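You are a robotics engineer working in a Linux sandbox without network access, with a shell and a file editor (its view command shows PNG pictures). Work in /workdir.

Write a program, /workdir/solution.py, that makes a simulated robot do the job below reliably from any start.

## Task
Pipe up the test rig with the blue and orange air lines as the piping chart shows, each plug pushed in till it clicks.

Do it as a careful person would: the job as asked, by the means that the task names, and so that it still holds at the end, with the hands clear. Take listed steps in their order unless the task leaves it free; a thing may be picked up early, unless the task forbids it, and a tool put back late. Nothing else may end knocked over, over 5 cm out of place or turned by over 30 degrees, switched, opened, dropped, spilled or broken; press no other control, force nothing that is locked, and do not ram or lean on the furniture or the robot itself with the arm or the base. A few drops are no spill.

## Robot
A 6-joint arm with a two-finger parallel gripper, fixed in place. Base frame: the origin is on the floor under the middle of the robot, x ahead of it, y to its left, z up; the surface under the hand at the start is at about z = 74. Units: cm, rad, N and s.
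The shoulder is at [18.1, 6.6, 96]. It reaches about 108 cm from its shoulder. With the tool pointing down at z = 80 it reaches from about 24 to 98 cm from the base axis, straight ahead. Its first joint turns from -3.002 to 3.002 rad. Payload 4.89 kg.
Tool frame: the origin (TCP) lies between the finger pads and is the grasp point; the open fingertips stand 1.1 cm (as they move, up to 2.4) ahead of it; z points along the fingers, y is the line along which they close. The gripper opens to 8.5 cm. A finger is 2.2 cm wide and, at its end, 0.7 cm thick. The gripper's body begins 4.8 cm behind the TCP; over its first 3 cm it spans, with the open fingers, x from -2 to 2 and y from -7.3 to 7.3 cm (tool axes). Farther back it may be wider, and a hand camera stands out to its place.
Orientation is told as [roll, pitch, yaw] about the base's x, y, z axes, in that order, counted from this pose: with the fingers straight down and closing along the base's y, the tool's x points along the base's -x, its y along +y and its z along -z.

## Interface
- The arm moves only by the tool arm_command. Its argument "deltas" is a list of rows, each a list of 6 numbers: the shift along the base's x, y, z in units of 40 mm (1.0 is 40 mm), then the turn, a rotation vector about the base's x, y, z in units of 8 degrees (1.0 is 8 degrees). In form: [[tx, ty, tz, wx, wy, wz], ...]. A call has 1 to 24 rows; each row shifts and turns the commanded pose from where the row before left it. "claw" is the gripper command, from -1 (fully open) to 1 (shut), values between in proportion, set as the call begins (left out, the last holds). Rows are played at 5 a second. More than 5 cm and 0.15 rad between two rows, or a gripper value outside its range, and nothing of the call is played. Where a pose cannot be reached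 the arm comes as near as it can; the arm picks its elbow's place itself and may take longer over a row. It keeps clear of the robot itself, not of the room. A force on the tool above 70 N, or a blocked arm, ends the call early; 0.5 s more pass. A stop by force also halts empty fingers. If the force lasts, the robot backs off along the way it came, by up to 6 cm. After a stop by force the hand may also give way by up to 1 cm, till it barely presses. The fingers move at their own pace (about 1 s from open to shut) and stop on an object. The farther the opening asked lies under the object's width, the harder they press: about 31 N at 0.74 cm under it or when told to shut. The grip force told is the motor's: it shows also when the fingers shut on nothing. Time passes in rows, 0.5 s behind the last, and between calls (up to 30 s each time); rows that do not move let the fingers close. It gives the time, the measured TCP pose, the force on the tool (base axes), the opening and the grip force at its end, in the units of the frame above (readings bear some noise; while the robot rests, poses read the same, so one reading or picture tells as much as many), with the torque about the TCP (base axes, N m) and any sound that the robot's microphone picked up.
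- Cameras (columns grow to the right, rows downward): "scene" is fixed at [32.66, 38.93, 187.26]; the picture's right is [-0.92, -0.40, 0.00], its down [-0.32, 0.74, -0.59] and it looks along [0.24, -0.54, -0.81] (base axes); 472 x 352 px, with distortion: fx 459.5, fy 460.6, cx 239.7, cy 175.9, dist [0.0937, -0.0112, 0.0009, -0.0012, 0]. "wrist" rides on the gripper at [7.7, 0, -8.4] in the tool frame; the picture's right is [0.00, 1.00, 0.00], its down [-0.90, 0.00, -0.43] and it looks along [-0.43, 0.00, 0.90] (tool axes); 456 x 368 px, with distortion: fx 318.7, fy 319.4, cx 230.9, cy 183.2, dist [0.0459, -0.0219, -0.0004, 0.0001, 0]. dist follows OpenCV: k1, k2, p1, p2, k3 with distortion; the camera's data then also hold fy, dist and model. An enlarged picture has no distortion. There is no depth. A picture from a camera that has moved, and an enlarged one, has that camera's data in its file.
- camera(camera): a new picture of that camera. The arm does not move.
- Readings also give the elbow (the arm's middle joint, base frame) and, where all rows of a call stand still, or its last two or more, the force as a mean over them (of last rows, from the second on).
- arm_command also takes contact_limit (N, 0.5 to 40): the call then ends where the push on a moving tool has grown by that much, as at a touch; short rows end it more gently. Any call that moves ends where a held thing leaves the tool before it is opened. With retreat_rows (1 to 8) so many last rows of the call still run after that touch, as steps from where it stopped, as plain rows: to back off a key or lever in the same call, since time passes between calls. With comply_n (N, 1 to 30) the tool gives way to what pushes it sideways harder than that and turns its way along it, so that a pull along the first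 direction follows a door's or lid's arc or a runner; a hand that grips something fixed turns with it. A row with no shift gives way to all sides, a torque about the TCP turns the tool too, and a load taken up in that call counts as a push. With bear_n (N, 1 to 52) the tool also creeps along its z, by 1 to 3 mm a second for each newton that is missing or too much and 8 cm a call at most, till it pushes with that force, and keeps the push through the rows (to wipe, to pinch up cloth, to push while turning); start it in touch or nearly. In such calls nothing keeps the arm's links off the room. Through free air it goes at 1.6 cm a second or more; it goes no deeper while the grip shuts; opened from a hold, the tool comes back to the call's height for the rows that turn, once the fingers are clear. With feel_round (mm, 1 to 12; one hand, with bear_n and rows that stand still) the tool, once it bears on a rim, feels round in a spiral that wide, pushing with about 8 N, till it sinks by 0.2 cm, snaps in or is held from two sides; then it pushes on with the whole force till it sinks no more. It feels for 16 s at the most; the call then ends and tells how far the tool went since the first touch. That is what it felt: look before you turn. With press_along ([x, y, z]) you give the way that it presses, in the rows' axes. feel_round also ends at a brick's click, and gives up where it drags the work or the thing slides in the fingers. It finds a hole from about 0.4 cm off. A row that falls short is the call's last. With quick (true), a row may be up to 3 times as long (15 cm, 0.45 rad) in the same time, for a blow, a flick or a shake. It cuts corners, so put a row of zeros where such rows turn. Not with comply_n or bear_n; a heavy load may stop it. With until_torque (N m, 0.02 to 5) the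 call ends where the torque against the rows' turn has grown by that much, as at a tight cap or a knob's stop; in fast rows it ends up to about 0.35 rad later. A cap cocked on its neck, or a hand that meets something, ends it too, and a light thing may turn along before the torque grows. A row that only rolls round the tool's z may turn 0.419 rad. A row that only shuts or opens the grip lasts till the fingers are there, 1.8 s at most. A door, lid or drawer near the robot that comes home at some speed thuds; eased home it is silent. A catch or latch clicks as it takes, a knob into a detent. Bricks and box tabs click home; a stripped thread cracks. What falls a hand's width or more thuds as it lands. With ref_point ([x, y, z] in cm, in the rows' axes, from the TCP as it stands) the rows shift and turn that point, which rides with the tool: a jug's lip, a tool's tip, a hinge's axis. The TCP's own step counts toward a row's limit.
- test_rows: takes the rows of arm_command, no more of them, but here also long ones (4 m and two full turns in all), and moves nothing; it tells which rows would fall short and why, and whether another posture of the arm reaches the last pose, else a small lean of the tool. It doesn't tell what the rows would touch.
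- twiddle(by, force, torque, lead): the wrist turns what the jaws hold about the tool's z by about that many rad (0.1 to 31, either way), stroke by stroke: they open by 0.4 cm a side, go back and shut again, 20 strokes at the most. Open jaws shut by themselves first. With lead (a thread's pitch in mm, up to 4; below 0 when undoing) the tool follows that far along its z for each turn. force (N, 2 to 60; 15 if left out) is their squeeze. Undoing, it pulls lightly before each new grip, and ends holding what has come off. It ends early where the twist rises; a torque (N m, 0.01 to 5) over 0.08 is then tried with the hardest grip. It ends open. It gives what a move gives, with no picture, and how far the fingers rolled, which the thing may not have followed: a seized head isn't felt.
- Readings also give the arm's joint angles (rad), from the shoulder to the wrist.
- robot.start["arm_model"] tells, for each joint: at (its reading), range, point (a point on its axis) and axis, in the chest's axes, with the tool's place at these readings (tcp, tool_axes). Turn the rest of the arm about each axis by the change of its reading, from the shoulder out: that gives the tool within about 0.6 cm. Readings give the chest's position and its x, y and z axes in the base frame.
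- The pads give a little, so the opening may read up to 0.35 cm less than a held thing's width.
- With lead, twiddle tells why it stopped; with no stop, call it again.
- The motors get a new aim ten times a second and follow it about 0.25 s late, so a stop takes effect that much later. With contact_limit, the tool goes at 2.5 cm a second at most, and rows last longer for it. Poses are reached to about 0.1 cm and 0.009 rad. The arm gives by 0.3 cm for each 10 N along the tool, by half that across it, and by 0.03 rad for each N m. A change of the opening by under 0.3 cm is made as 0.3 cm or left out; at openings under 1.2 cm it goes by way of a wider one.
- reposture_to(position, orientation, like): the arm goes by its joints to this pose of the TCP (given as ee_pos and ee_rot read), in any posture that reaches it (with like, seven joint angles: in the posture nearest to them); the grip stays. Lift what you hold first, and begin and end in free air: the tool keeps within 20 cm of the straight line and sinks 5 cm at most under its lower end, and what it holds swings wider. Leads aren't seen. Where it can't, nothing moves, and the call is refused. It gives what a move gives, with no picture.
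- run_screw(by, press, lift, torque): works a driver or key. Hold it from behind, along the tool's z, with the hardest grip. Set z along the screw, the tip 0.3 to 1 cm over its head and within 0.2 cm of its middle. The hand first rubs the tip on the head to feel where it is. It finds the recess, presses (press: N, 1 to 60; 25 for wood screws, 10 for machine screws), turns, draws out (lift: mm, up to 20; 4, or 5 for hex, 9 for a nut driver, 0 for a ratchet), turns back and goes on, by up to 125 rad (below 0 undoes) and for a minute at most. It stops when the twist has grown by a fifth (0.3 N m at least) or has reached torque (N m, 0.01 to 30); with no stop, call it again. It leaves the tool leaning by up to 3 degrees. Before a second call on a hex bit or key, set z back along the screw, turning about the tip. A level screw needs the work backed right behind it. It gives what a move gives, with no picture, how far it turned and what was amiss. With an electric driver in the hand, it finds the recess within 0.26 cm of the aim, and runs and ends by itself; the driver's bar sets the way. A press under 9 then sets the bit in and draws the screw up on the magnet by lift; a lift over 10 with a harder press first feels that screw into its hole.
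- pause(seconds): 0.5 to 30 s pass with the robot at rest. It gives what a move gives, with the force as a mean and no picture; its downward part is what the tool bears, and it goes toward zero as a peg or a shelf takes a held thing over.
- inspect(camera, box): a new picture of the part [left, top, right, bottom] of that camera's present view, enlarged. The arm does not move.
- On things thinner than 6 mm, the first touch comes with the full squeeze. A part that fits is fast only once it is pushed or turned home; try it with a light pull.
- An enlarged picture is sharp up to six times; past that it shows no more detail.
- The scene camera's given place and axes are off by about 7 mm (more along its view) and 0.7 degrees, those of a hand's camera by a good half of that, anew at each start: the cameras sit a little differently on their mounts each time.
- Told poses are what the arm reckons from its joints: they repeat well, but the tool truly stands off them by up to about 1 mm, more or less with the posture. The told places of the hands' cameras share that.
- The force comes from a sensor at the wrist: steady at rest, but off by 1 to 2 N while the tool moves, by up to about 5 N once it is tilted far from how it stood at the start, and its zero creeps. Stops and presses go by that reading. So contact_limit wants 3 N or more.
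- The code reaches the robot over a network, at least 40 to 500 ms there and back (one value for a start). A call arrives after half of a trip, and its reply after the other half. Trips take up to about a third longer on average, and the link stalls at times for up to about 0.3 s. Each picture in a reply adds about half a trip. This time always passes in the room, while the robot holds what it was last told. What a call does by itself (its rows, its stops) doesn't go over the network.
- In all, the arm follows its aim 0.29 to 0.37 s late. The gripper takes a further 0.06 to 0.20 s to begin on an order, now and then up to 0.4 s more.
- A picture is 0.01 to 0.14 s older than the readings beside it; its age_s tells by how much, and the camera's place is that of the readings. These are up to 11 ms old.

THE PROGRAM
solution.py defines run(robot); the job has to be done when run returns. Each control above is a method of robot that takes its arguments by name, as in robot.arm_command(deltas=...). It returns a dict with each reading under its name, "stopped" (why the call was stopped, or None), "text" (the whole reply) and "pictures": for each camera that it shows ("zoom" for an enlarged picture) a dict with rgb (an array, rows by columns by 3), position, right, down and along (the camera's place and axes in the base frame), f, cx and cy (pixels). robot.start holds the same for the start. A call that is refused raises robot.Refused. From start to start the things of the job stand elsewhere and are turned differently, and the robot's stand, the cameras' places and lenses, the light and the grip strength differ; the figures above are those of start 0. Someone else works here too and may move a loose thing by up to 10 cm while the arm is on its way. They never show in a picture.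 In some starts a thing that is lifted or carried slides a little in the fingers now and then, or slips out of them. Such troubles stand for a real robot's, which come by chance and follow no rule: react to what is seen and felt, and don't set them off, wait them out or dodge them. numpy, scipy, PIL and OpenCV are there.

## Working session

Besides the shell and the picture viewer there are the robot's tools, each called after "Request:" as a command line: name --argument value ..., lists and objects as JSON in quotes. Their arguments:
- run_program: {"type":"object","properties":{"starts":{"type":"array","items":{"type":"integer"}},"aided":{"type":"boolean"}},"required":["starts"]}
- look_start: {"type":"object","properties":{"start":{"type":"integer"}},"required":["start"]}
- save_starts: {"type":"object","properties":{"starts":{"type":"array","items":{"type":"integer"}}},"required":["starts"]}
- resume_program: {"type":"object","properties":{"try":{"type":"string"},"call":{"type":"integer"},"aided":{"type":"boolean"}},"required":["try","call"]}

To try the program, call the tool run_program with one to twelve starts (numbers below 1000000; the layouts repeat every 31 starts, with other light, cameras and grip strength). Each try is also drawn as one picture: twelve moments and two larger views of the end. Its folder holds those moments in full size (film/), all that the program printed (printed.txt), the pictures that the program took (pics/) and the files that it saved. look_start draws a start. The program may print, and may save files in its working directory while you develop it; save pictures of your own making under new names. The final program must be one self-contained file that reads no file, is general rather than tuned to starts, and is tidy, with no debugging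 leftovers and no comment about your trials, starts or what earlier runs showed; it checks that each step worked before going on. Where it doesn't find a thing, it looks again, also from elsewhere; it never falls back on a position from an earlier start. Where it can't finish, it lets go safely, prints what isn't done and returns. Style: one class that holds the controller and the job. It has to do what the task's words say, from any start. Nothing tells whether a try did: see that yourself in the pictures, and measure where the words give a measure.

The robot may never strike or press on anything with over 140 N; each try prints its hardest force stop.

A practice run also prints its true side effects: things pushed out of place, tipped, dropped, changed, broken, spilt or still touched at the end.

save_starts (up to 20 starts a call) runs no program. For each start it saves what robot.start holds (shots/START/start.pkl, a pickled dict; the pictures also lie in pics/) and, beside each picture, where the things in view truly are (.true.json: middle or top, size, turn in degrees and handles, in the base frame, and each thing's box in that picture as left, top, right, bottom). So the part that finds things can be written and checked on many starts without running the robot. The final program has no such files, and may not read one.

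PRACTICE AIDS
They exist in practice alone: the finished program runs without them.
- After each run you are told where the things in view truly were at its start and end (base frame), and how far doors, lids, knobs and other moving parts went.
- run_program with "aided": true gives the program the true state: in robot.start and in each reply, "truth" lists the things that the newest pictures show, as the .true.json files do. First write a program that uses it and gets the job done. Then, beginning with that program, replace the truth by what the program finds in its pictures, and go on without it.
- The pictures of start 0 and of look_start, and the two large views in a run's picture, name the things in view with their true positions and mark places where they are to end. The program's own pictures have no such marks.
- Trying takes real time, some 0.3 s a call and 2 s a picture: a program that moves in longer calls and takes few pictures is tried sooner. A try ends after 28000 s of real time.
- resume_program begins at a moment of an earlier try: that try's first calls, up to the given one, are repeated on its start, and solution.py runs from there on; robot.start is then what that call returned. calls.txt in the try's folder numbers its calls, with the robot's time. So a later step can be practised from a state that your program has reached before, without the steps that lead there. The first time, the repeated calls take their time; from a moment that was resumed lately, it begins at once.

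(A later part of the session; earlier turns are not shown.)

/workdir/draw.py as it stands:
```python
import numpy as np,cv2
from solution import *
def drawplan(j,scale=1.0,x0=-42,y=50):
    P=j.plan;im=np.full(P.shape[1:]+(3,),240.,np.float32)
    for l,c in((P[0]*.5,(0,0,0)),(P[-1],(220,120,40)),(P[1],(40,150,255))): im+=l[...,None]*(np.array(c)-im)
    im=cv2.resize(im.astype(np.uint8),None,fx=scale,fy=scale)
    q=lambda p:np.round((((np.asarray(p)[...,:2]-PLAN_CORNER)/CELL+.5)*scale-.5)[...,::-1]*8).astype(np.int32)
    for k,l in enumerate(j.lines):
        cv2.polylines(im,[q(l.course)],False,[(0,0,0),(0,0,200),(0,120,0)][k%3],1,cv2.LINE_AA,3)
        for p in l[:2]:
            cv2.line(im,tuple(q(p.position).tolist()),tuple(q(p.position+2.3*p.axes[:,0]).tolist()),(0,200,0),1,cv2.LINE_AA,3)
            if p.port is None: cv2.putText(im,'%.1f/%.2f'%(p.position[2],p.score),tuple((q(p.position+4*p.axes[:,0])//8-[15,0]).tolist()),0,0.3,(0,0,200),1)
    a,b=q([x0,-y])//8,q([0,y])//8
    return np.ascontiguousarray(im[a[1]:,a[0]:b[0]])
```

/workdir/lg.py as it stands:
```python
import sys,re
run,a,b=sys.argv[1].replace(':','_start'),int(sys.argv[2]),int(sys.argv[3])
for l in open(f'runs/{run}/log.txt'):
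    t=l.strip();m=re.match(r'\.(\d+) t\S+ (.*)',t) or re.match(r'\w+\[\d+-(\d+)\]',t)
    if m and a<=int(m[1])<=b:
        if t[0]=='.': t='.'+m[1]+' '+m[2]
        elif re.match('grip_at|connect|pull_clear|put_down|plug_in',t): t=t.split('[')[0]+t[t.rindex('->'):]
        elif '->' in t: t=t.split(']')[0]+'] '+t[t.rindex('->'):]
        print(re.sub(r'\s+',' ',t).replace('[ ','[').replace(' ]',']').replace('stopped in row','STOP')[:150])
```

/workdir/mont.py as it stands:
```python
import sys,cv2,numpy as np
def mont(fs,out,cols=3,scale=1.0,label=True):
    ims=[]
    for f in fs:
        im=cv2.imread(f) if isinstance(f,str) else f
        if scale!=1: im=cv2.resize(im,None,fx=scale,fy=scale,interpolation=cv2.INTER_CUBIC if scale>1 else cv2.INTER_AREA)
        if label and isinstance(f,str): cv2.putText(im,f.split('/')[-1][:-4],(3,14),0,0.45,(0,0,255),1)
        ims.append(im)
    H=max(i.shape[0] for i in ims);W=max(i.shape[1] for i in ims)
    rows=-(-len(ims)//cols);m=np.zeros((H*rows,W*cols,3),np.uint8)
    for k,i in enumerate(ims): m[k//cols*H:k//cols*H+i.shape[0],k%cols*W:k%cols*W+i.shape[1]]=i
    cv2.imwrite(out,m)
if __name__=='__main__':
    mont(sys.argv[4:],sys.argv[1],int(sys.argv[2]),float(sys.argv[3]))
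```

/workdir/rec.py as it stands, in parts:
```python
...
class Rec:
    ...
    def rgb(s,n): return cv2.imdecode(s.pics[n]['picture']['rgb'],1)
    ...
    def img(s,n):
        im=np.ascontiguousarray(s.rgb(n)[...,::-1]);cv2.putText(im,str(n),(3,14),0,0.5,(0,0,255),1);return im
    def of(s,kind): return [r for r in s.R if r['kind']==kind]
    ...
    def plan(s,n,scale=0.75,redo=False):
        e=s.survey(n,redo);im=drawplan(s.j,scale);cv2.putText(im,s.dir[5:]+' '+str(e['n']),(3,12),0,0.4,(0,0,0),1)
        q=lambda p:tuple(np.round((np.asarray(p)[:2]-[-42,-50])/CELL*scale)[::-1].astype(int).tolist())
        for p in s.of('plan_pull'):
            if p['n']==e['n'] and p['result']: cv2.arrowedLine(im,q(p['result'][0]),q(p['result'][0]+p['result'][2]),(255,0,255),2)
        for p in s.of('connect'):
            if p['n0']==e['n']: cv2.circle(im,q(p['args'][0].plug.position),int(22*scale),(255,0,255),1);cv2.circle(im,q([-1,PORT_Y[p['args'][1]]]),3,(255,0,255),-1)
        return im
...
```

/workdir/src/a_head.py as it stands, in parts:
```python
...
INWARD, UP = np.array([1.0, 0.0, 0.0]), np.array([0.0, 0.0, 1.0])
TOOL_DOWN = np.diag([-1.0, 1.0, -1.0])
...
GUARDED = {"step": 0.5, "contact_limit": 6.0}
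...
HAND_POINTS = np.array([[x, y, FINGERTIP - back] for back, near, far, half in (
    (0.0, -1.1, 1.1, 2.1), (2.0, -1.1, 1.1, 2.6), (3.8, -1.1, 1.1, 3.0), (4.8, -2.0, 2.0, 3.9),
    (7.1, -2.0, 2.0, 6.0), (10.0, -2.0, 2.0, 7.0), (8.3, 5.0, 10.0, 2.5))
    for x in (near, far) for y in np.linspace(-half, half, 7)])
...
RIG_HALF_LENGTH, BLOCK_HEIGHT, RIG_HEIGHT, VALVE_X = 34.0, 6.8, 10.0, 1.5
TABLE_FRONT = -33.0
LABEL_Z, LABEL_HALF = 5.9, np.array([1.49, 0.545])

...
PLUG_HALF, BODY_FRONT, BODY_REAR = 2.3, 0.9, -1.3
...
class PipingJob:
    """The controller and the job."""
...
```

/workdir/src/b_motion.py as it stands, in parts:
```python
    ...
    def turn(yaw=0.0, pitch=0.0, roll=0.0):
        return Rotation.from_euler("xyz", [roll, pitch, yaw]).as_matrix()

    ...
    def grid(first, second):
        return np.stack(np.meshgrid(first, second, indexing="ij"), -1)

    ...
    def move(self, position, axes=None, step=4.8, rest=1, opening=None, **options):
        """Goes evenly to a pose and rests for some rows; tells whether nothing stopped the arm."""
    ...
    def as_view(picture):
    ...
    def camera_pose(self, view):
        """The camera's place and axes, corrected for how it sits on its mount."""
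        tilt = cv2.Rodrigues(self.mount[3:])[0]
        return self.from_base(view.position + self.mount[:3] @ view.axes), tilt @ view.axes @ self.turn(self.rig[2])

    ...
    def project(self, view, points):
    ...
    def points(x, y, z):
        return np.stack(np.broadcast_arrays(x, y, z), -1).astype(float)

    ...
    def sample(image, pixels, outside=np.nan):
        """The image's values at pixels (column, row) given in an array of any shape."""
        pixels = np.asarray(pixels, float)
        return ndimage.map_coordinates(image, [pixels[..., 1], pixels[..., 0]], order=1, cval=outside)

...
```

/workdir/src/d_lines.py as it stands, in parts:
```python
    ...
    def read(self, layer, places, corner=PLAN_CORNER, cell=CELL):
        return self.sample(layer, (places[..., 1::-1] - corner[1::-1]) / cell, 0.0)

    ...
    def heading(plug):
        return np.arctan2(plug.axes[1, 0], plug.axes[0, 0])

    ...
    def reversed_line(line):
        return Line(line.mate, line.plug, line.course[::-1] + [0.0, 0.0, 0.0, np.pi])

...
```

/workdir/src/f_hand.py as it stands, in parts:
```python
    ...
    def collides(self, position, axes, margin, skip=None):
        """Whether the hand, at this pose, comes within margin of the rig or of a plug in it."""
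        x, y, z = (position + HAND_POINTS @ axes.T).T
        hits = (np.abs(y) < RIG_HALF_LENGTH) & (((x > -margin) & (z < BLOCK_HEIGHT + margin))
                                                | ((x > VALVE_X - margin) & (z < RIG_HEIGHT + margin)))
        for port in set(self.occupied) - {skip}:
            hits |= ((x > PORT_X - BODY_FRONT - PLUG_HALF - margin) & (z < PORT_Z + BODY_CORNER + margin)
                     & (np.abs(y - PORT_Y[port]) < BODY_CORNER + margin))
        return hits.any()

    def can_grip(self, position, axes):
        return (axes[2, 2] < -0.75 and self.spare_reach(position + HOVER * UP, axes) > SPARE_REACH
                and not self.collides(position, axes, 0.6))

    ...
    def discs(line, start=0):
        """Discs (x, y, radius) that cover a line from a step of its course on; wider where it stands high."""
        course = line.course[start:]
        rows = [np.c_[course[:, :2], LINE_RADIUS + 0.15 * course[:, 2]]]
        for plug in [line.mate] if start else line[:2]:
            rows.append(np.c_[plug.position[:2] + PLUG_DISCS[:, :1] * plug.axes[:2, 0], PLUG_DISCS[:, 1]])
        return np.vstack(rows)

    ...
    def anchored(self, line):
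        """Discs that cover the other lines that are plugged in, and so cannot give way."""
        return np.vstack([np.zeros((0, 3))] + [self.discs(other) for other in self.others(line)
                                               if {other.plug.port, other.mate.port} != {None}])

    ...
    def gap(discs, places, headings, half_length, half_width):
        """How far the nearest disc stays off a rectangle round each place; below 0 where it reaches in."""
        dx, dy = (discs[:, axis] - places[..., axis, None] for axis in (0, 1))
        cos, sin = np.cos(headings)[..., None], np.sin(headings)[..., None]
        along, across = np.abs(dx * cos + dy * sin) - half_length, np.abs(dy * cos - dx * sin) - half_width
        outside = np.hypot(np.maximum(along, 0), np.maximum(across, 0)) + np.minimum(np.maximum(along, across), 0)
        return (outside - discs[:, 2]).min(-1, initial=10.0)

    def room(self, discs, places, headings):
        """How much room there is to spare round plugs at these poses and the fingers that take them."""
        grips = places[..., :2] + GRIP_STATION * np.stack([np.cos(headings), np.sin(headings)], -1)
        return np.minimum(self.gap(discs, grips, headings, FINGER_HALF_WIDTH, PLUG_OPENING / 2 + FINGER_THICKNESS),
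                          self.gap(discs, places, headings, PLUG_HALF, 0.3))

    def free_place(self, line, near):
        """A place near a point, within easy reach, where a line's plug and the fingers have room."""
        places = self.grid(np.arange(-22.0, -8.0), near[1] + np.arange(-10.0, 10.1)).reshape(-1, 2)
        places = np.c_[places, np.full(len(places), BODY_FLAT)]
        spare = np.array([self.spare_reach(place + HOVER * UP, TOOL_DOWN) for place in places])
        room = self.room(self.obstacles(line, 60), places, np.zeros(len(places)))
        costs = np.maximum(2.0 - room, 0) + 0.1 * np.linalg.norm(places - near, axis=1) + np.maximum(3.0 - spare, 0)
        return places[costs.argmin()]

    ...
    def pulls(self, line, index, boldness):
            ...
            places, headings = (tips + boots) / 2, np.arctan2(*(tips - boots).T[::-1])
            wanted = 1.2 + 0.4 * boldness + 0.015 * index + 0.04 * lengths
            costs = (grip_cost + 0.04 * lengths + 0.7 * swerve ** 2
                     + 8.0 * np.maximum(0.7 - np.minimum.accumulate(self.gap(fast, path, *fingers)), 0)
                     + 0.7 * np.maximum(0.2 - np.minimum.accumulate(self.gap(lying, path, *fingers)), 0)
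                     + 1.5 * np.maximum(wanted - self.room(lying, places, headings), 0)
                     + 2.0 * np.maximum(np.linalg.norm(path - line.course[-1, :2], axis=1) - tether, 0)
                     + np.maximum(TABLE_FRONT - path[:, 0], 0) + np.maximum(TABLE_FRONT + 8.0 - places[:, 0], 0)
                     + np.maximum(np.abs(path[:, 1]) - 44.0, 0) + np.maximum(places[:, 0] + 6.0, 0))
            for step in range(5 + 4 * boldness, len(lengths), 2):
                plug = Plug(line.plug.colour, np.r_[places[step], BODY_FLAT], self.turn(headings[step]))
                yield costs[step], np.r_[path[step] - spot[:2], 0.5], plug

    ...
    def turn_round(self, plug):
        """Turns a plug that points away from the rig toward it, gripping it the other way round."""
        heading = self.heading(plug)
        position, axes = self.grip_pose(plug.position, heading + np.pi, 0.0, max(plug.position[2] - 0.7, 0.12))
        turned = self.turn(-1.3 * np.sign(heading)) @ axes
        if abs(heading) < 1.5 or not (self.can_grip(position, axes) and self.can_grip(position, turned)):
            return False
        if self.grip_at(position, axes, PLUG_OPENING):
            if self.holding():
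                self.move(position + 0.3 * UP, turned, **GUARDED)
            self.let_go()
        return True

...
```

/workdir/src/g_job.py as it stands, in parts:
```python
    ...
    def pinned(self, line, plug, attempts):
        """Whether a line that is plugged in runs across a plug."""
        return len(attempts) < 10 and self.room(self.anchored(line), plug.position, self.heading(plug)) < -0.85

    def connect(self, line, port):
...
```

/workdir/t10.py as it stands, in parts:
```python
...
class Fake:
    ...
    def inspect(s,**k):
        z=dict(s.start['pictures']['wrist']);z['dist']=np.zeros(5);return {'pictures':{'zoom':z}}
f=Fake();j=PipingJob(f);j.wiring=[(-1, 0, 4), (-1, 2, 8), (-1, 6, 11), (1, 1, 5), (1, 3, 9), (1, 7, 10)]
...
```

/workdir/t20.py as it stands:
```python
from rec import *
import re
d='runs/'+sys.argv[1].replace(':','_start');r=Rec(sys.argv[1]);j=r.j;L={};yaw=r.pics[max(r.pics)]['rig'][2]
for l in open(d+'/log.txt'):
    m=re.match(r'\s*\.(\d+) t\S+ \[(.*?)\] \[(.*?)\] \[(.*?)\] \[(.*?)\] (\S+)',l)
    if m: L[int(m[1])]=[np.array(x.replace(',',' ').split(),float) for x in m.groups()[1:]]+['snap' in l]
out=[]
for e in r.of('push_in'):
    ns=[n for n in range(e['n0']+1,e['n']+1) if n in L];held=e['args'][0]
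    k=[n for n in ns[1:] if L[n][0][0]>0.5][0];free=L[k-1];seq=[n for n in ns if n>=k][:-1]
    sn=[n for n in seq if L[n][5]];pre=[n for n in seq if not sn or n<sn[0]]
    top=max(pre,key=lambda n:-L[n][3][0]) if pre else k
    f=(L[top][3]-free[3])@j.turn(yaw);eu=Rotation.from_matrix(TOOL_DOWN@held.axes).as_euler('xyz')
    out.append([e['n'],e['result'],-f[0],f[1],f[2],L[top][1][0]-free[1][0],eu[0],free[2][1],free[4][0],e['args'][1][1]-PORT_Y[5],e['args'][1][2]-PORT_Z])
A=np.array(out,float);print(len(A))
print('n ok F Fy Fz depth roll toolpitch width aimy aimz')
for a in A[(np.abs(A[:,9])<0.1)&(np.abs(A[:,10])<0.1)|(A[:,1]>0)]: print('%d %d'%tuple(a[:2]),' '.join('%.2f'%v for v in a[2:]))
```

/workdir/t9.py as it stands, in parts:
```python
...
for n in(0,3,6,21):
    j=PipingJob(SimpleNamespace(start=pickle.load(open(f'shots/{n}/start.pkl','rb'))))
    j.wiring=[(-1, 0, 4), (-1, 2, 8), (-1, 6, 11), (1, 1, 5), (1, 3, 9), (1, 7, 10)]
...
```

View /workdir/v/b.png

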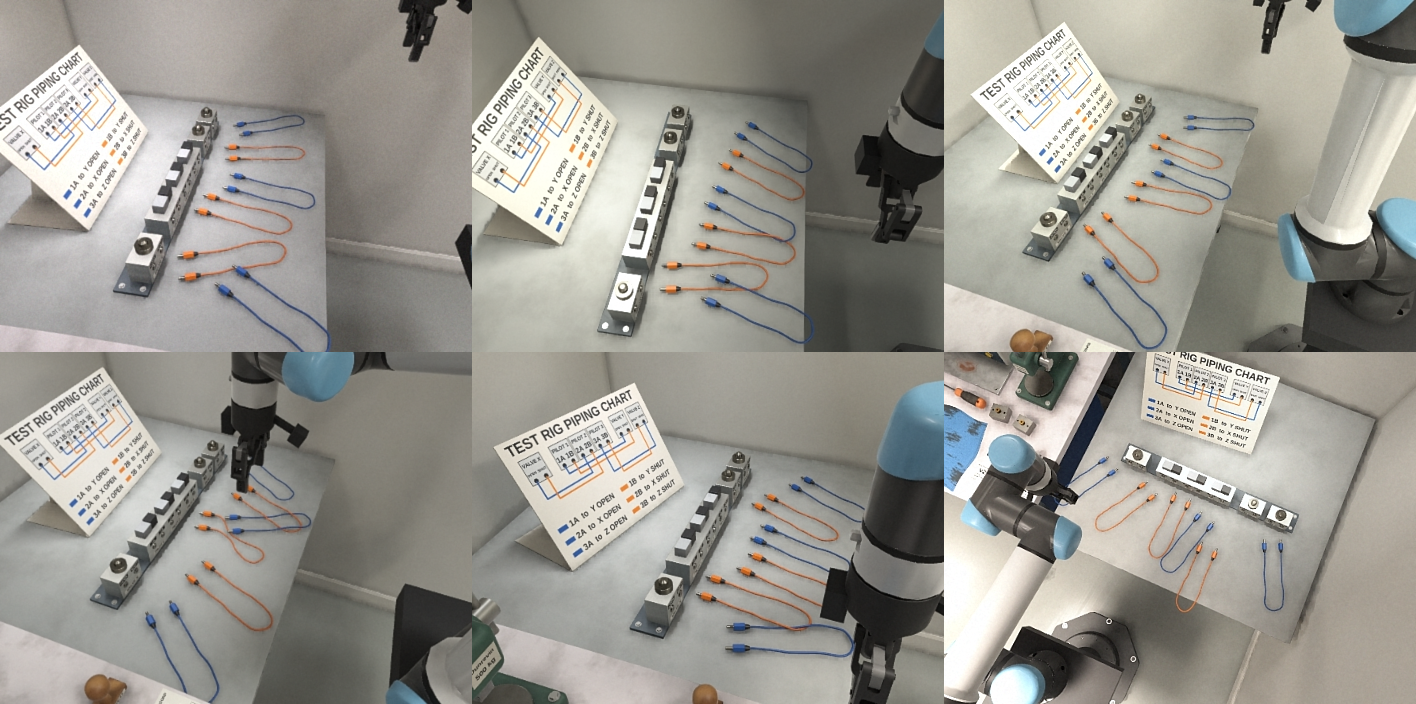

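```bash
cd /workdir && cat > t22.py <<'E'
from rec import *
import re
rigs={}
for d in glob.glob('runs/0[12][5678]_start*'):
    try: m=re.search(r'   rig \[(.*?)\]',open(d+'/log.txt').read())
    except: continue
    if m: rigs[int(d.split('start')[1])%31]=np.array(m[1].split(),float)
print(len(rigs))
ims=[]
for n in sorted(rigs):
    st=pickle.load(open(f'shots/{n}/start.pkl','rb'));j=PipingJob(SimpleNamespace(start=st));j.rig=rigs[n];v=j.as_view(st['pictures']['scene'])
    c=j.camera_pose(v)[0];out=[]
    for z in(0.0,float(sys.argv[1])):
        g=j.grid(np.arange(-45,15,0.5),np.arange(-70,70,0.5));px=j.project(v,j.points(g[...,0],g[...,1],z))
        im=np.dstack([j.sample(v.rgb[...,k],px,0) for k in(2,1,0)]).astype(np.uint8).copy()
        for y in(-60,-50,-40,40,50,60): cv2.line(im,(int((y+70)*2),0),(int((y+70)*2),120),(0,0,255) if abs(y)==50 else (0,160,0),1)
        out.append(im)
    im=np.hstack([out[0],out[1][:,200:]]);cv2.putText(im,'%d c%.0f,%.0f'%(n,c[1],c[2]),(90,14),0,0.45,(0,255,255),1);ims.append(im)
mont(ims[:24],'v/b.png',4,1.0)
E
python3 t22.py 16
```

```text
31
```

View /workdir/v/b.png

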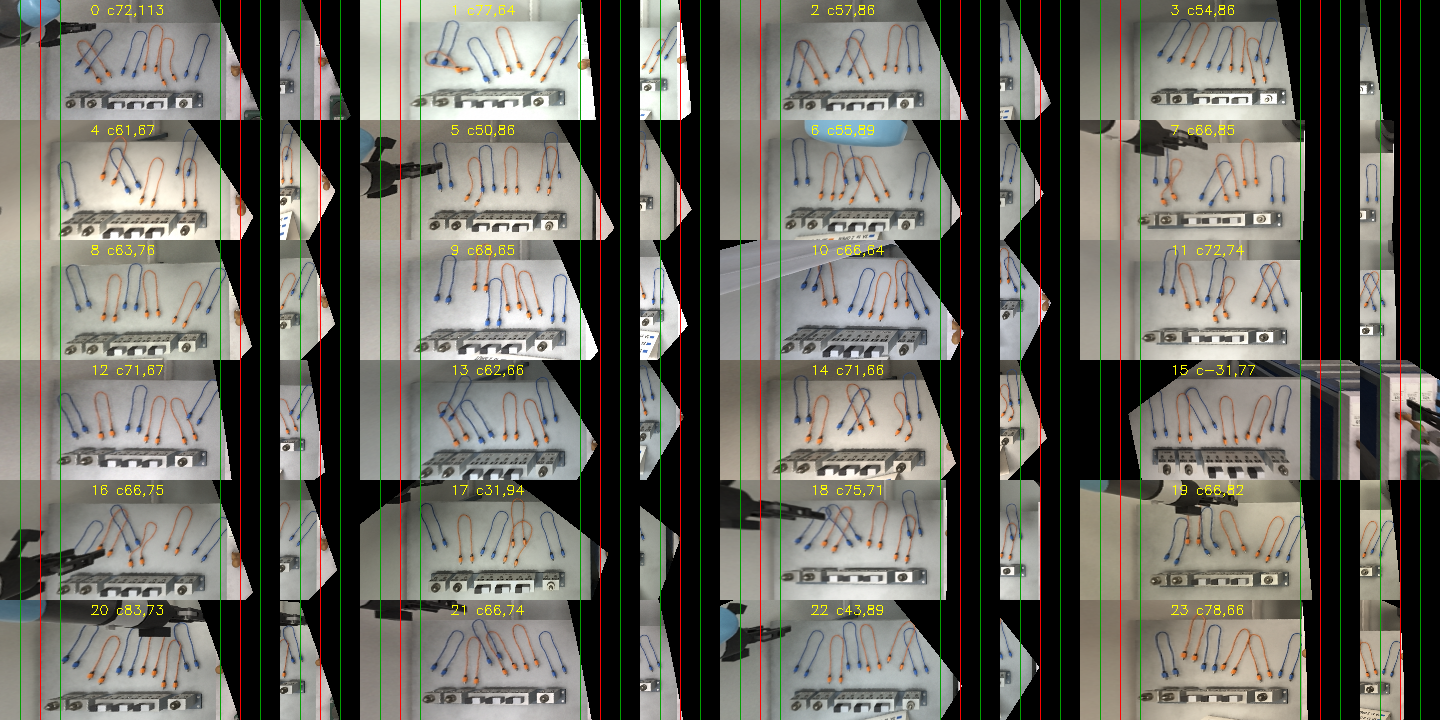

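```bash
cd /workdir && cat > t23.py <<'E'
from rec import *
import re
j=PipingJob(SimpleNamespace(start=None));rows=[]
for d in sorted(sum((glob.glob(f'runs/{a}_*') for a in sys.argv[1:]),[])):
    ctx=[]
    for l in open(d+'/log.txt'):
        m=re.match(r'\s*\.(\d+) t\S+ \[(.*?)\] \[(.*?)\] \[(.*?)\]',l)
        if m:
            p,e=(np.array(x.replace(',',' ').split(),float) for x in m.groups()[2:]);P=p+HAND_POINTS@(j.turn(*e[::-1])@TOOL_DOWN).T;P=P[P[:,2]<18]
            if len(P): ctx.append((int(m[1]),P[:,1].max(),-P[:,1].min()))
        k=re.match(r'\s*(pick_up|pull_clear|plug_in|unplug|measure_rig|turn_round)\[',l)
        if k and ctx:
            c=np.array(ctx);rows.append((c[:,1].max(),c[:,2].max(),k[1],d[5:],int(c[0,0])));ctx=[]
for side in(0,1): print([('%.1f'%r[side],*r[2:]) for r in sorted(rows,key=lambda r:-r[side])[:9]])
print('picks',[np.round(sorted(r[s] for r in rows if r[2]=='pick_up')[-6:],1) for s in(0,1)])
E
python3 t23.py 015 017 018 026; python3 lg.py 026:109 296 328 | cut -c1-150
```

```text
[('50.2', 'pull_clear', '026_start105', 434), ('49.6', 'pick_up', '026_start105', 465), ('49.2', 'pull_clear', '026_start103', 420), ('48.5', 'pull_clear', '017_start12', 439), ('48.4', 'pull_clear', '018_start58', 372), ('48.3', 'pull_clear', '026_start103', 368), ('47.7', 'pull_clear', '015_start1', 564), ('47.0', 'pull_clear', '015_start1', 618), ('46.8', 'pull_clear', '026_start105', 534)]
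[('46.9', 'pull_clear', '018_start51', 632), ('46.6', 'pull_clear', '018_start51', 613), ('46.4', 'pull_clear', '018_start51', 595), ('44.6', 'pull_clear', '018_start51', 521), ('44.3', 'plug_in', '015_start4', 340), ('44.3', 'pick_up', '015_start4', 334), ('43.6', 'pick_up', '018_start51', 687), ('43.6', 'plug_in', '018_start51', 693), ('43.2', 'pull_clear', '018_start51', 567)]
picks [array([41.8, 41.9, 42.2, 42.2, 45.6, 49.6]), array([40.6, 40.6, 41.1, 41.4, 43.6, 44.3])]
.296 [0. 0. 0.] [-17.55 -21.64 2.66] [-0.005, 0.016, 0.986] [0.07, -0.8, 0.9] 1.61
grip_at-> True
pick_up[293-296] -> <B [-0.58 -0.05 2.03] rpy(0.013 -0.001 -0.002) s0.97>
.297 [0. 0. 6.62] [-17.49 -21.62 9.2] [-0.005, 0.016, 0.986] [0.0, -0.6, -0.2] 1.61
.298 [6.38 10.14 -0.04] [-10.97 -11.51 9.22] [-0.002, -0.01, 0.475] [0.0, -1.5, 0.3] 1.61
.299 [5.85 9.29 -0.04] [-5.11 -2.36 9.19] [0.005, -0.04, -0.005] [-0.4, -3.8, 0.2] 1.61
.300 [0.46 0.17 -3.07] [-4.62 -2.23 6.17] [-0.002, -0.04, 0.002] [-0.21, -2.58, 1.09] 1.61
measure_held[301-301] -> <B [-0.62 0.04 2.01] rpy(-0.020 -0.037 0.007) s1.00>
measure_port[301-301] -> [-0.3 -2.23 4.2]
.302 [1.05 -0.05 -0.06] [-3.55 -2.28 6.04] [-0.002, -0.002, 0.0] [-0.75, -2.42, 0.57] 1.61 [0.03, -0.03, -0.02]
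.303 [-0.02 -0. 0.07] [-3.55 -2.32 6.16] [-0.002, -0.002, 0.0] [-0.69, -2.2, 0.34] 1.61 [0.02, 0.03, -0.02]
.304 [-0.02 0.04 -0.05] [-3.6 -2.24 6.16] [-0.002, -0.002, 0.0] [-0.57, -2.5, 0.16] 1.61 [0.03, 0.03, -0.02]
.305 [0.84 -0. 0.] [-2.94 -2.28 6.08] [0.0, -0.002, -0.002] [-6.22, -3.17, 1.96] 1.61 [0.05, 0.1, -0.04]
.306 [0.48 -0. 0.] [-2.47 -2.25 6.14] [0.002, -0.002, -0.001] [-7.05, -1.81, 1.41] 1.61 [0.11, 0.09, -0.03]
.307 [0.45 -0. 0.] [-2.18 -2.26 6.16] [0.002, 0.003, -0.002] [-12.56, -2.92, 2.7] 1.61 [0.12, 0.21, -0.02]
.308 [0.3 -0. 0.] [-2.06 -2.27 6.17] [0.002, 0.009, -0.002] [-17.08, -1.03, 3.6] 1.61 [0.09, 0.26, 0.02]
.309 [0.25 -0. 0.] [-1.87 -2.25 6.17] [0.002, 0.012, -0.001] [-21.56, -0.97, 4.32] 1.61 [0.04, 0.3, 0.0]
.310 [0.17 -0. 0.] [-1.84 -2.25 6.13] [0.002, 0.012, -0.001] [-22.92, -1.07, 4.72] 1.61 [0.04, 0.3, -0.02]
.311 [0.19 -0. 0.] [-1.76 -2.25 6.08] [0.002, 0.019, -0.002] [-27.48, -0.87, 5.63] 1.61 [0.02, 0.44, 0.0]
.312 [-0.9 0. 0.] [-1.8 -2.24 6.06] [0.0, 0.0, -0.002] [1.8, -4.1, -1.7] 1.61 [-0.02, 0.14, -0.07]
push_in[301-312] -> False
.313 [-2.81 0. 0.] [-4.65 -2.18 6.09] [0.002, -0.005, -0.002] [0.2, -1.1, 0.0] 1.61
.314 [0.03 -0.12 0.02] [-4.62 -2.28 6.18] [0.002, -0.005, -0.002] [0.05, -0.98, 0.17] 1.61
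measure_held[315-315] -> <B [-0.59 0.03 2.04] rpy(-0.008 -0.062 0.008) s1.00>
measure_port[315-315] -> [-0.3 -2.23 4.22]
.316 [1.13 0.01 0.18] [-3.5 -2.33 6.29] [-0.002, 0.023, 0.007] [-0.45, -1.52, 0.23] 1.61 [0.08, -0.04, -0.02]
.317 [0.01 0.06 0.07] [-3.45 -2.26 6.4] [-0.002, 0.023, -0.002] [-0.31, -1.97, 0.25] 1.61 [0.12, 0.05, -0.02]
.318 [0.76 -0. 0.] [-2.94 -2.3 6.39] [0.0, 0.027, -0.002] [-6.36, -1.59, 1.47] 1.61 [0.1, 0.05, 0.0]
.319 [0.46 -0. 0.] [-2.91 -2.29 6.43] [0.0, 0.04, -0.003] [-23.06, -2.29, 3.68] 1.61 [0.1, 0.31, -0.03]
.320 [-0.76 0. 0.] [-2.94 -2.31 6.39] [-0.002, 0.022, -0.002] [-0.9, -1.9, 0.3] 1.61 [0.05, -0.06, -0.02]
push_in[315-320] -> False
.321 [-1.6 0. 0.] [-4.54 -2.26 6.41] [-0.002, 0.022, -0.002] [0.0, -1.7, 0.4] 1.61
.322 [0. -0.03 -0.25] [-4.52 -2.29 6.1] [-0.002, 0.022, -0.002] [0.15, -1.39, 0.46] 1.61
measure_held[323-323] -> <B [-0.53 0.03 2.03] rpy(-0.013 -0.059 0.006) s1.00>
measure_port[323-323] -> [-0.3 -2.25 4.2]
.324 [1.08 0. -0.14] [-3.54 -2.31 6.] [0.002, 0.016, -0.002] [-0.49, -2.05, 0.3] 1.61 [0.12, -0.04, -0.01]
.325 [0.9 -0. 0.] [-2.88 -2.31 6.08] [0.004, 0.021, 0.0] [-10.46, -0.23, 4.06] 1.61 [0.05, 0.11, 0.02]
.326 [-0.33 0. 0.] [-2.91 -2.31 6.04] [0.002, 0.016, -0.002] [-1.9, -1.4, 1.9] 1.61 [0.07, 0.05, 0.0]
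push_in[323-326] -> False
.327 [-1.58 0. 0.] [-4.51 -2.29 6.] [0.002, 0.016, -0.002] [0.0, -1.5, 0.5] 1.61
.328 [0.02 0. 0.14] [-4.52 -2.28 6.08] [-0.002, 0.023, 0.007] [0.08, -1.6, 0.2] 1.61
```

```bash
cd /workdir && python3 - <<'E'
from rec import *
r=Rec('026:109')
ns=[e['n'] for e in r.of('survey')];print(ns)
k=ns.index(max(n for n in ns if n<300))
sz=lambda im:cv2.resize(im,(500,228))
ims=[r.plan(n,0.75) for n in ns[k-2:k+7]]
mont(ims,'v/a.png',3);mont([r.img(n) for n in(301,315,323)],'v/b.png',3,1.0)
a,b=cv2.imread('v/a.png'),cv2.imread('v/b.png');b=cv2.resize(b,(a.shape[1],int(b.shape[0]*a.shape[1]/b.shape[1])));cv2.imwrite('v/a.png',np.vstack([a,b]))
E
sed -i 's/PORT_Y\[5\]/PORT_Y[np.abs(PORT_Y-e["args"][1][1]).argmin()]/' t20.py; sed -i 's/^for a in A\[.*\]: print/for a in A[(A[:,1]==0)|(A[:,2]>17)]: print/' t20.py; python3 t20.py 026:109
```

```text
[31, 59, 88, 118, 137, 167, 195, 224, 253, 272, 291, 404, 424, 443, 471, 501, 530, 549, 568, 597, 628]
21
n ok F Fy Fz depth roll toolpitch width aimy aimz
312 0 26.91 1.63 5.47 1.84 -0.02 -0.00 1.61 0.02 0.00
320 0 22.75 -0.32 3.43 0.54 -0.01 0.02 1.61 0.02 0.20
326 0 9.97 1.82 3.76 0.66 -0.01 0.02 1.61 0.00 -0.18
338 0 27.80 1.31 5.02 1.79 -0.00 -0.02 1.61 0.02 0.02
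350 0 27.74 2.30 3.24 1.77 -0.03 0.03 1.61 0.02 0.02
361 0 26.21 -1.14 3.94 1.75 -0.04 0.02 1.61 0.18 0.02
373 0 28.78 4.91 5.52 1.72 -0.02 0.02 1.61 -0.14 -0.02
379 0 10.33 1.22 1.54 0.45 -0.00 0.04 1.61 0.02 0.36
386 0 9.14 0.15 1.75 0.49 -0.03 0.03 1.61 0.02 -0.38
```

View /workdir/v/a.png

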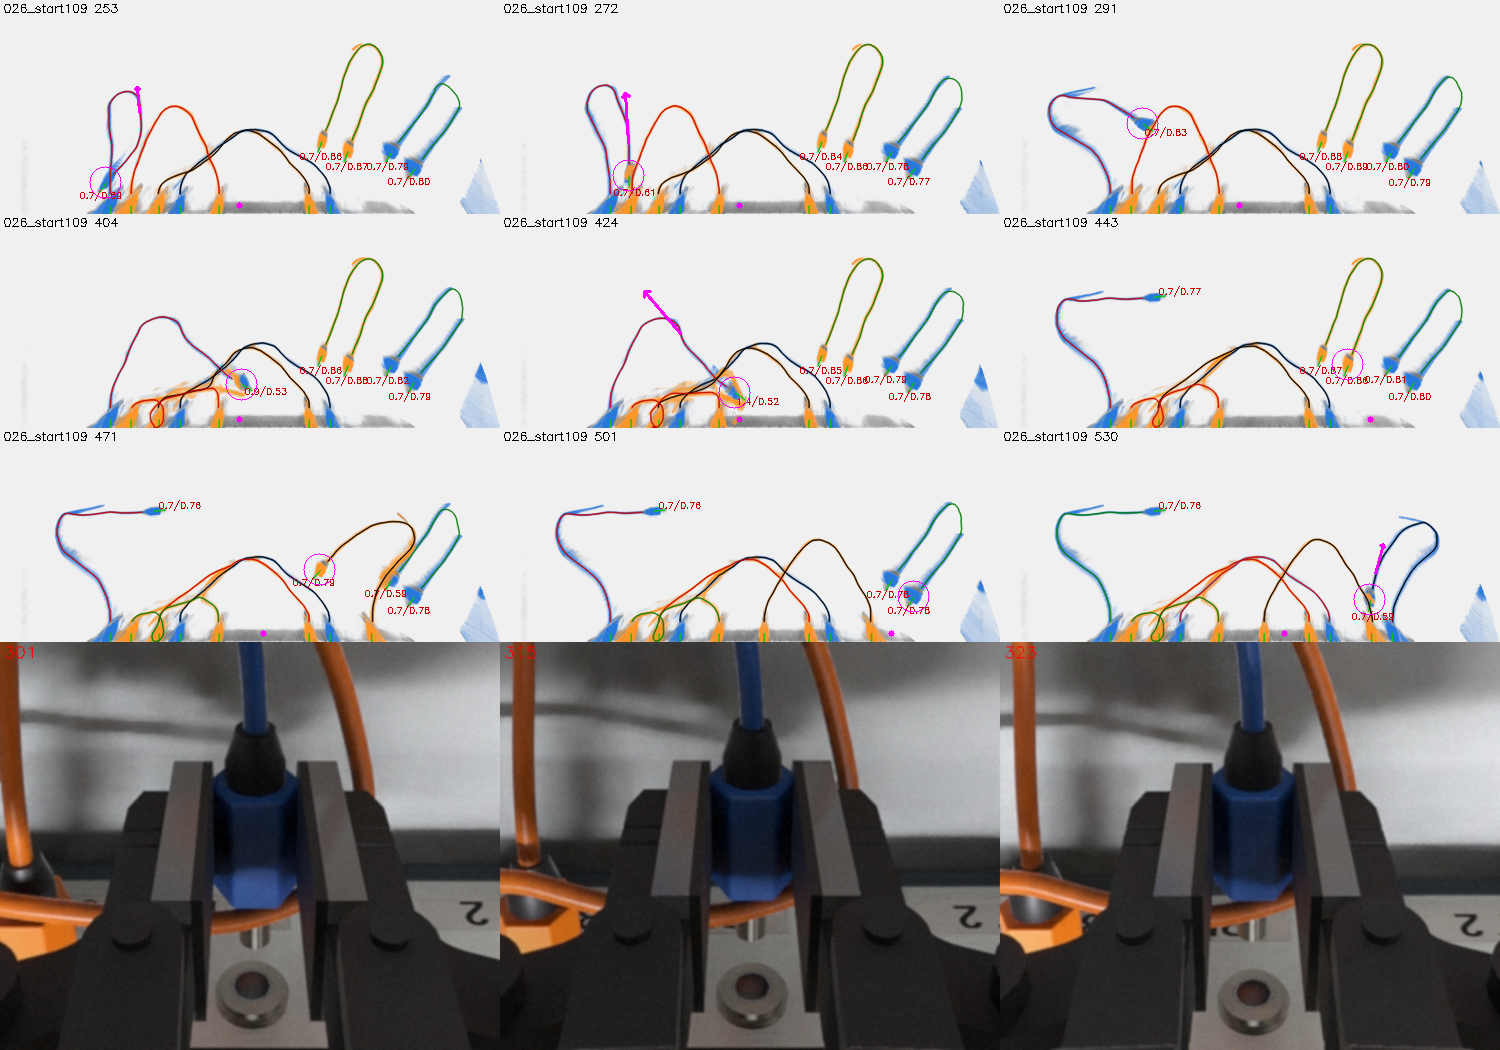

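```bash
cd /workdir && python3 - <<'E'
p='src/a_head.py';s=open(p).read()
s=s.replace('TABLE_FRONT = -33.0\n','TABLE_FRONT, TABLE_SIDE = -33.0, 46.8\n')
open(p,'w').write(s)
p='src/f_hand.py';s=open(p).read()
s=s.replace('''comes within margin of the rig or of a plug in it."""''','''comes within margin of the rig, a plug in it or the table's sides."""''')
s=s.replace('''        for port in set(self.occupied) - {skip}:''','''        hits |= np.abs(y) > TABLE_SIDE - margin
        for port in set(self.occupied) - {skip}:''')
s=s.replace('near[1] + np.arange(-10.0, 10.1)','np.clip(near[1], -22.0, 22.0) + np.arange(-10.0, 10.1)')
s=s.replace('''                     + np.maximum(np.abs(path[:, 1]) - 44.0, 0) + np.maximum(places[:, 0] + 6.0, 0))''','''                     + np.maximum(np.abs(places[:, 1]) - TABLE_SIDE + 10.0, 0) + np.maximum(places[:, 0] + 6.0, 0))''')
s=s.replace('''        turned = self.turn(-1.3 * np.sign(heading)) @ axes
        if abs(heading) < 1.5 or not (self.can_grip(position, axes) and self.can_grip(position, turned)):
''','''        swing = [self.turn(-angle * np.sign(heading)) @ axes for angle in (0.0, 0.7, 1.4)]
        if abs(heading) < 1.5 or not all(self.can_grip(position, turned) for turned in swing):
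''').replace('self.move(position + 0.3 * UP, turned, **GUARDED)','self.move(position + 0.3 * UP, swing[-1], **GUARDED)')
open(p,'w').write(s)
p='src/g_job.py';s=open(p).read()
s=s.replace('''        """Whether a line that is plugged in runs across a plug."""
        return len(attempts) < 10 and self.room(self.anchored(line), plug.position, self.heading(plug)) < -0.85
''','''        """Whether a line that is plugged in runs across a plug, or close along it."""
        where = (self.anchored(line), plug.position, self.heading(plug))
        return len(attempts) < 10 and (self.room(*where) < -0.85 or self.gap(*where, PLUG_HALF - 0.2, 0.0) < 0)
''')
open(p,'w').write(s)
E
./build.sh; cat > t18.py <<'E'
from rec import *
rows=[]
for d in sorted(sum((glob.glob(f'runs/{a}_*') for a in sys.argv[1:]),[])):
    r=Rec(d[5:]);j=r.j
    for c in r.of('connect'):
        p=[e for e in r.of('pick_up') if c['n0']<=e['n0'] and e['n']<=c['n']]
        if not p: continue
        p=p[0];line=c['args'][0];j.lines=c['lines']
        line=[x for l in j.lines for x in (l,j.reversed_line(l)) if np.allclose(x.plug.position,line.plug.position)][0]
        seen=p['args'][0];w=(j.anchored(line),seen.position,j.heading(seen))
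        pi=[e for e in r.of('plug_in') if c['n0']<=e['n0'] and e['n']<=c['n']]
        own=(j.discs(line,12),)+w[1:]
        rows.append((j.gap(*w,PLUG_HALF-0.2,0),d[5:],c['n0'],j.room(*w),j.gap(*own,PLUG_HALF-0.2,0),j.room(*own),line.mate.port,p['result'] is not None,pi[0]['result'] if pi else None))
rows.sort();print(len(rows))
for x in rows:
    if x[0]<0.1 or x[4]<0.1 or not x[8]: print('%.2f %s@%d room %.2f own %.2f %.2f'%x[:6],x[6:])
E
python3 t18.py 017 018 026
```

```text
449
-0.61 017_start12@372 room -1.04 own 6.28 6.07 (1, False, None)
-0.56 017_start13@349 room -1.33 own 6.29 6.08 (None, True, False)
-0.54 026_start105@601 room -0.82 own 5.37 4.05 (1, True, True)
-0.51 017_start6@291 room -0.73 own 6.29 6.06 (0, True, True)
-0.41 018_start51@324 room -1.08 own 2.12 1.83 (1, False, None)
-0.39 026_start113@628 room -0.69 own 3.80 1.85 (1, True, False)
-0.31 017_start8@357 room -0.61 own 6.47 5.47 (0, True, True)
-0.28 018_start55@449 room -0.58 own 6.31 6.08 (0, True, True)
-0.20 026_start109@291 room -0.50 own 6.40 6.20 (11, True, False)
-0.12 026_start103@560 room -0.66 own 5.40 3.45 (None, True, True)
-0.12 018_start57@288 room -0.69 own 6.01 5.81 (None, True, True)
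-0.11 017_start1@471 room -0.38 own 6.28 6.05 (11, True, True)
-0.09 018_start53@490 room -0.36 own 6.16 5.95 (11, True, True)
-0.08 017_start12@457 room -0.38 own 6.34 6.13 (0, True, True)
-0.06 018_start53@392 room -0.28 own 6.33 6.02 (0, True, True)
-0.06 017_start14@217 room -0.26 own 6.43 6.22 (11, True, True)
-0.06 018_start57@455 room -0.27 own 6.31 6.09 (0, True, True)
0.04 026_start107@391 room -0.25 own 6.16 5.91 (3, True, True)
1.35 026_start106@398 room 1.02 own 3.12 1.88 (None, True, False)
2.34 026_start113@362 room 0.49 own -0.70 -1.55 (1, True, False)
2.70 026_start109@404 room 2.20 own 5.78 5.56 (11, False, None)
3.11 026_start113@434 room 1.70 own 6.07 5.84 (8, True, False)
8.77 017_start18@418 room 6.97 own 4.78 2.83 (None, True, False)
9.29 026_start107@89 room 7.34 own 4.97 3.02 (None, True, False)
9.72 026_start102@142 room 9.12 own 5.89 3.94 (0, False, None)
10.00 017_start18@59 room 10.00 own 6.04 5.84 (10, True, False)
10.00 026_start103@458 room 10.00 own -0.18 -1.21 (None, False, None)
10.00 026_start103@528 room 10.00 own -0.46 -1.14 (None, True, True)
10.00 026_start105@89 room 10.00 own 4.72 2.77 (None, True, False)
10.00 026_start108@148 room 10.00 own 4.84 2.89 (None, True, False)
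10.00 026_start113@88 room 10.00 own 4.80 2.85 (None, True, False)
```

```bash
cd /workdir && sed -i 's/self.gap(\*where, PLUG_HALF - 0.2, 0.0) < 0)/self.gap(*where, PLUG_HALF - 0.2, 0.0) < -0.1)/' src/g_job.py && ./build.sh && timeout 500 python3 t10.py 2>&1 | tail -1 | cut -c1-100; ./build.sh src/z_dev.py; rm -rf src_026; cp -r src src_026
```

```text
       [-23.60867895, -22.80121927,   7.78684274,   6.38645177]])), 8)] []
```

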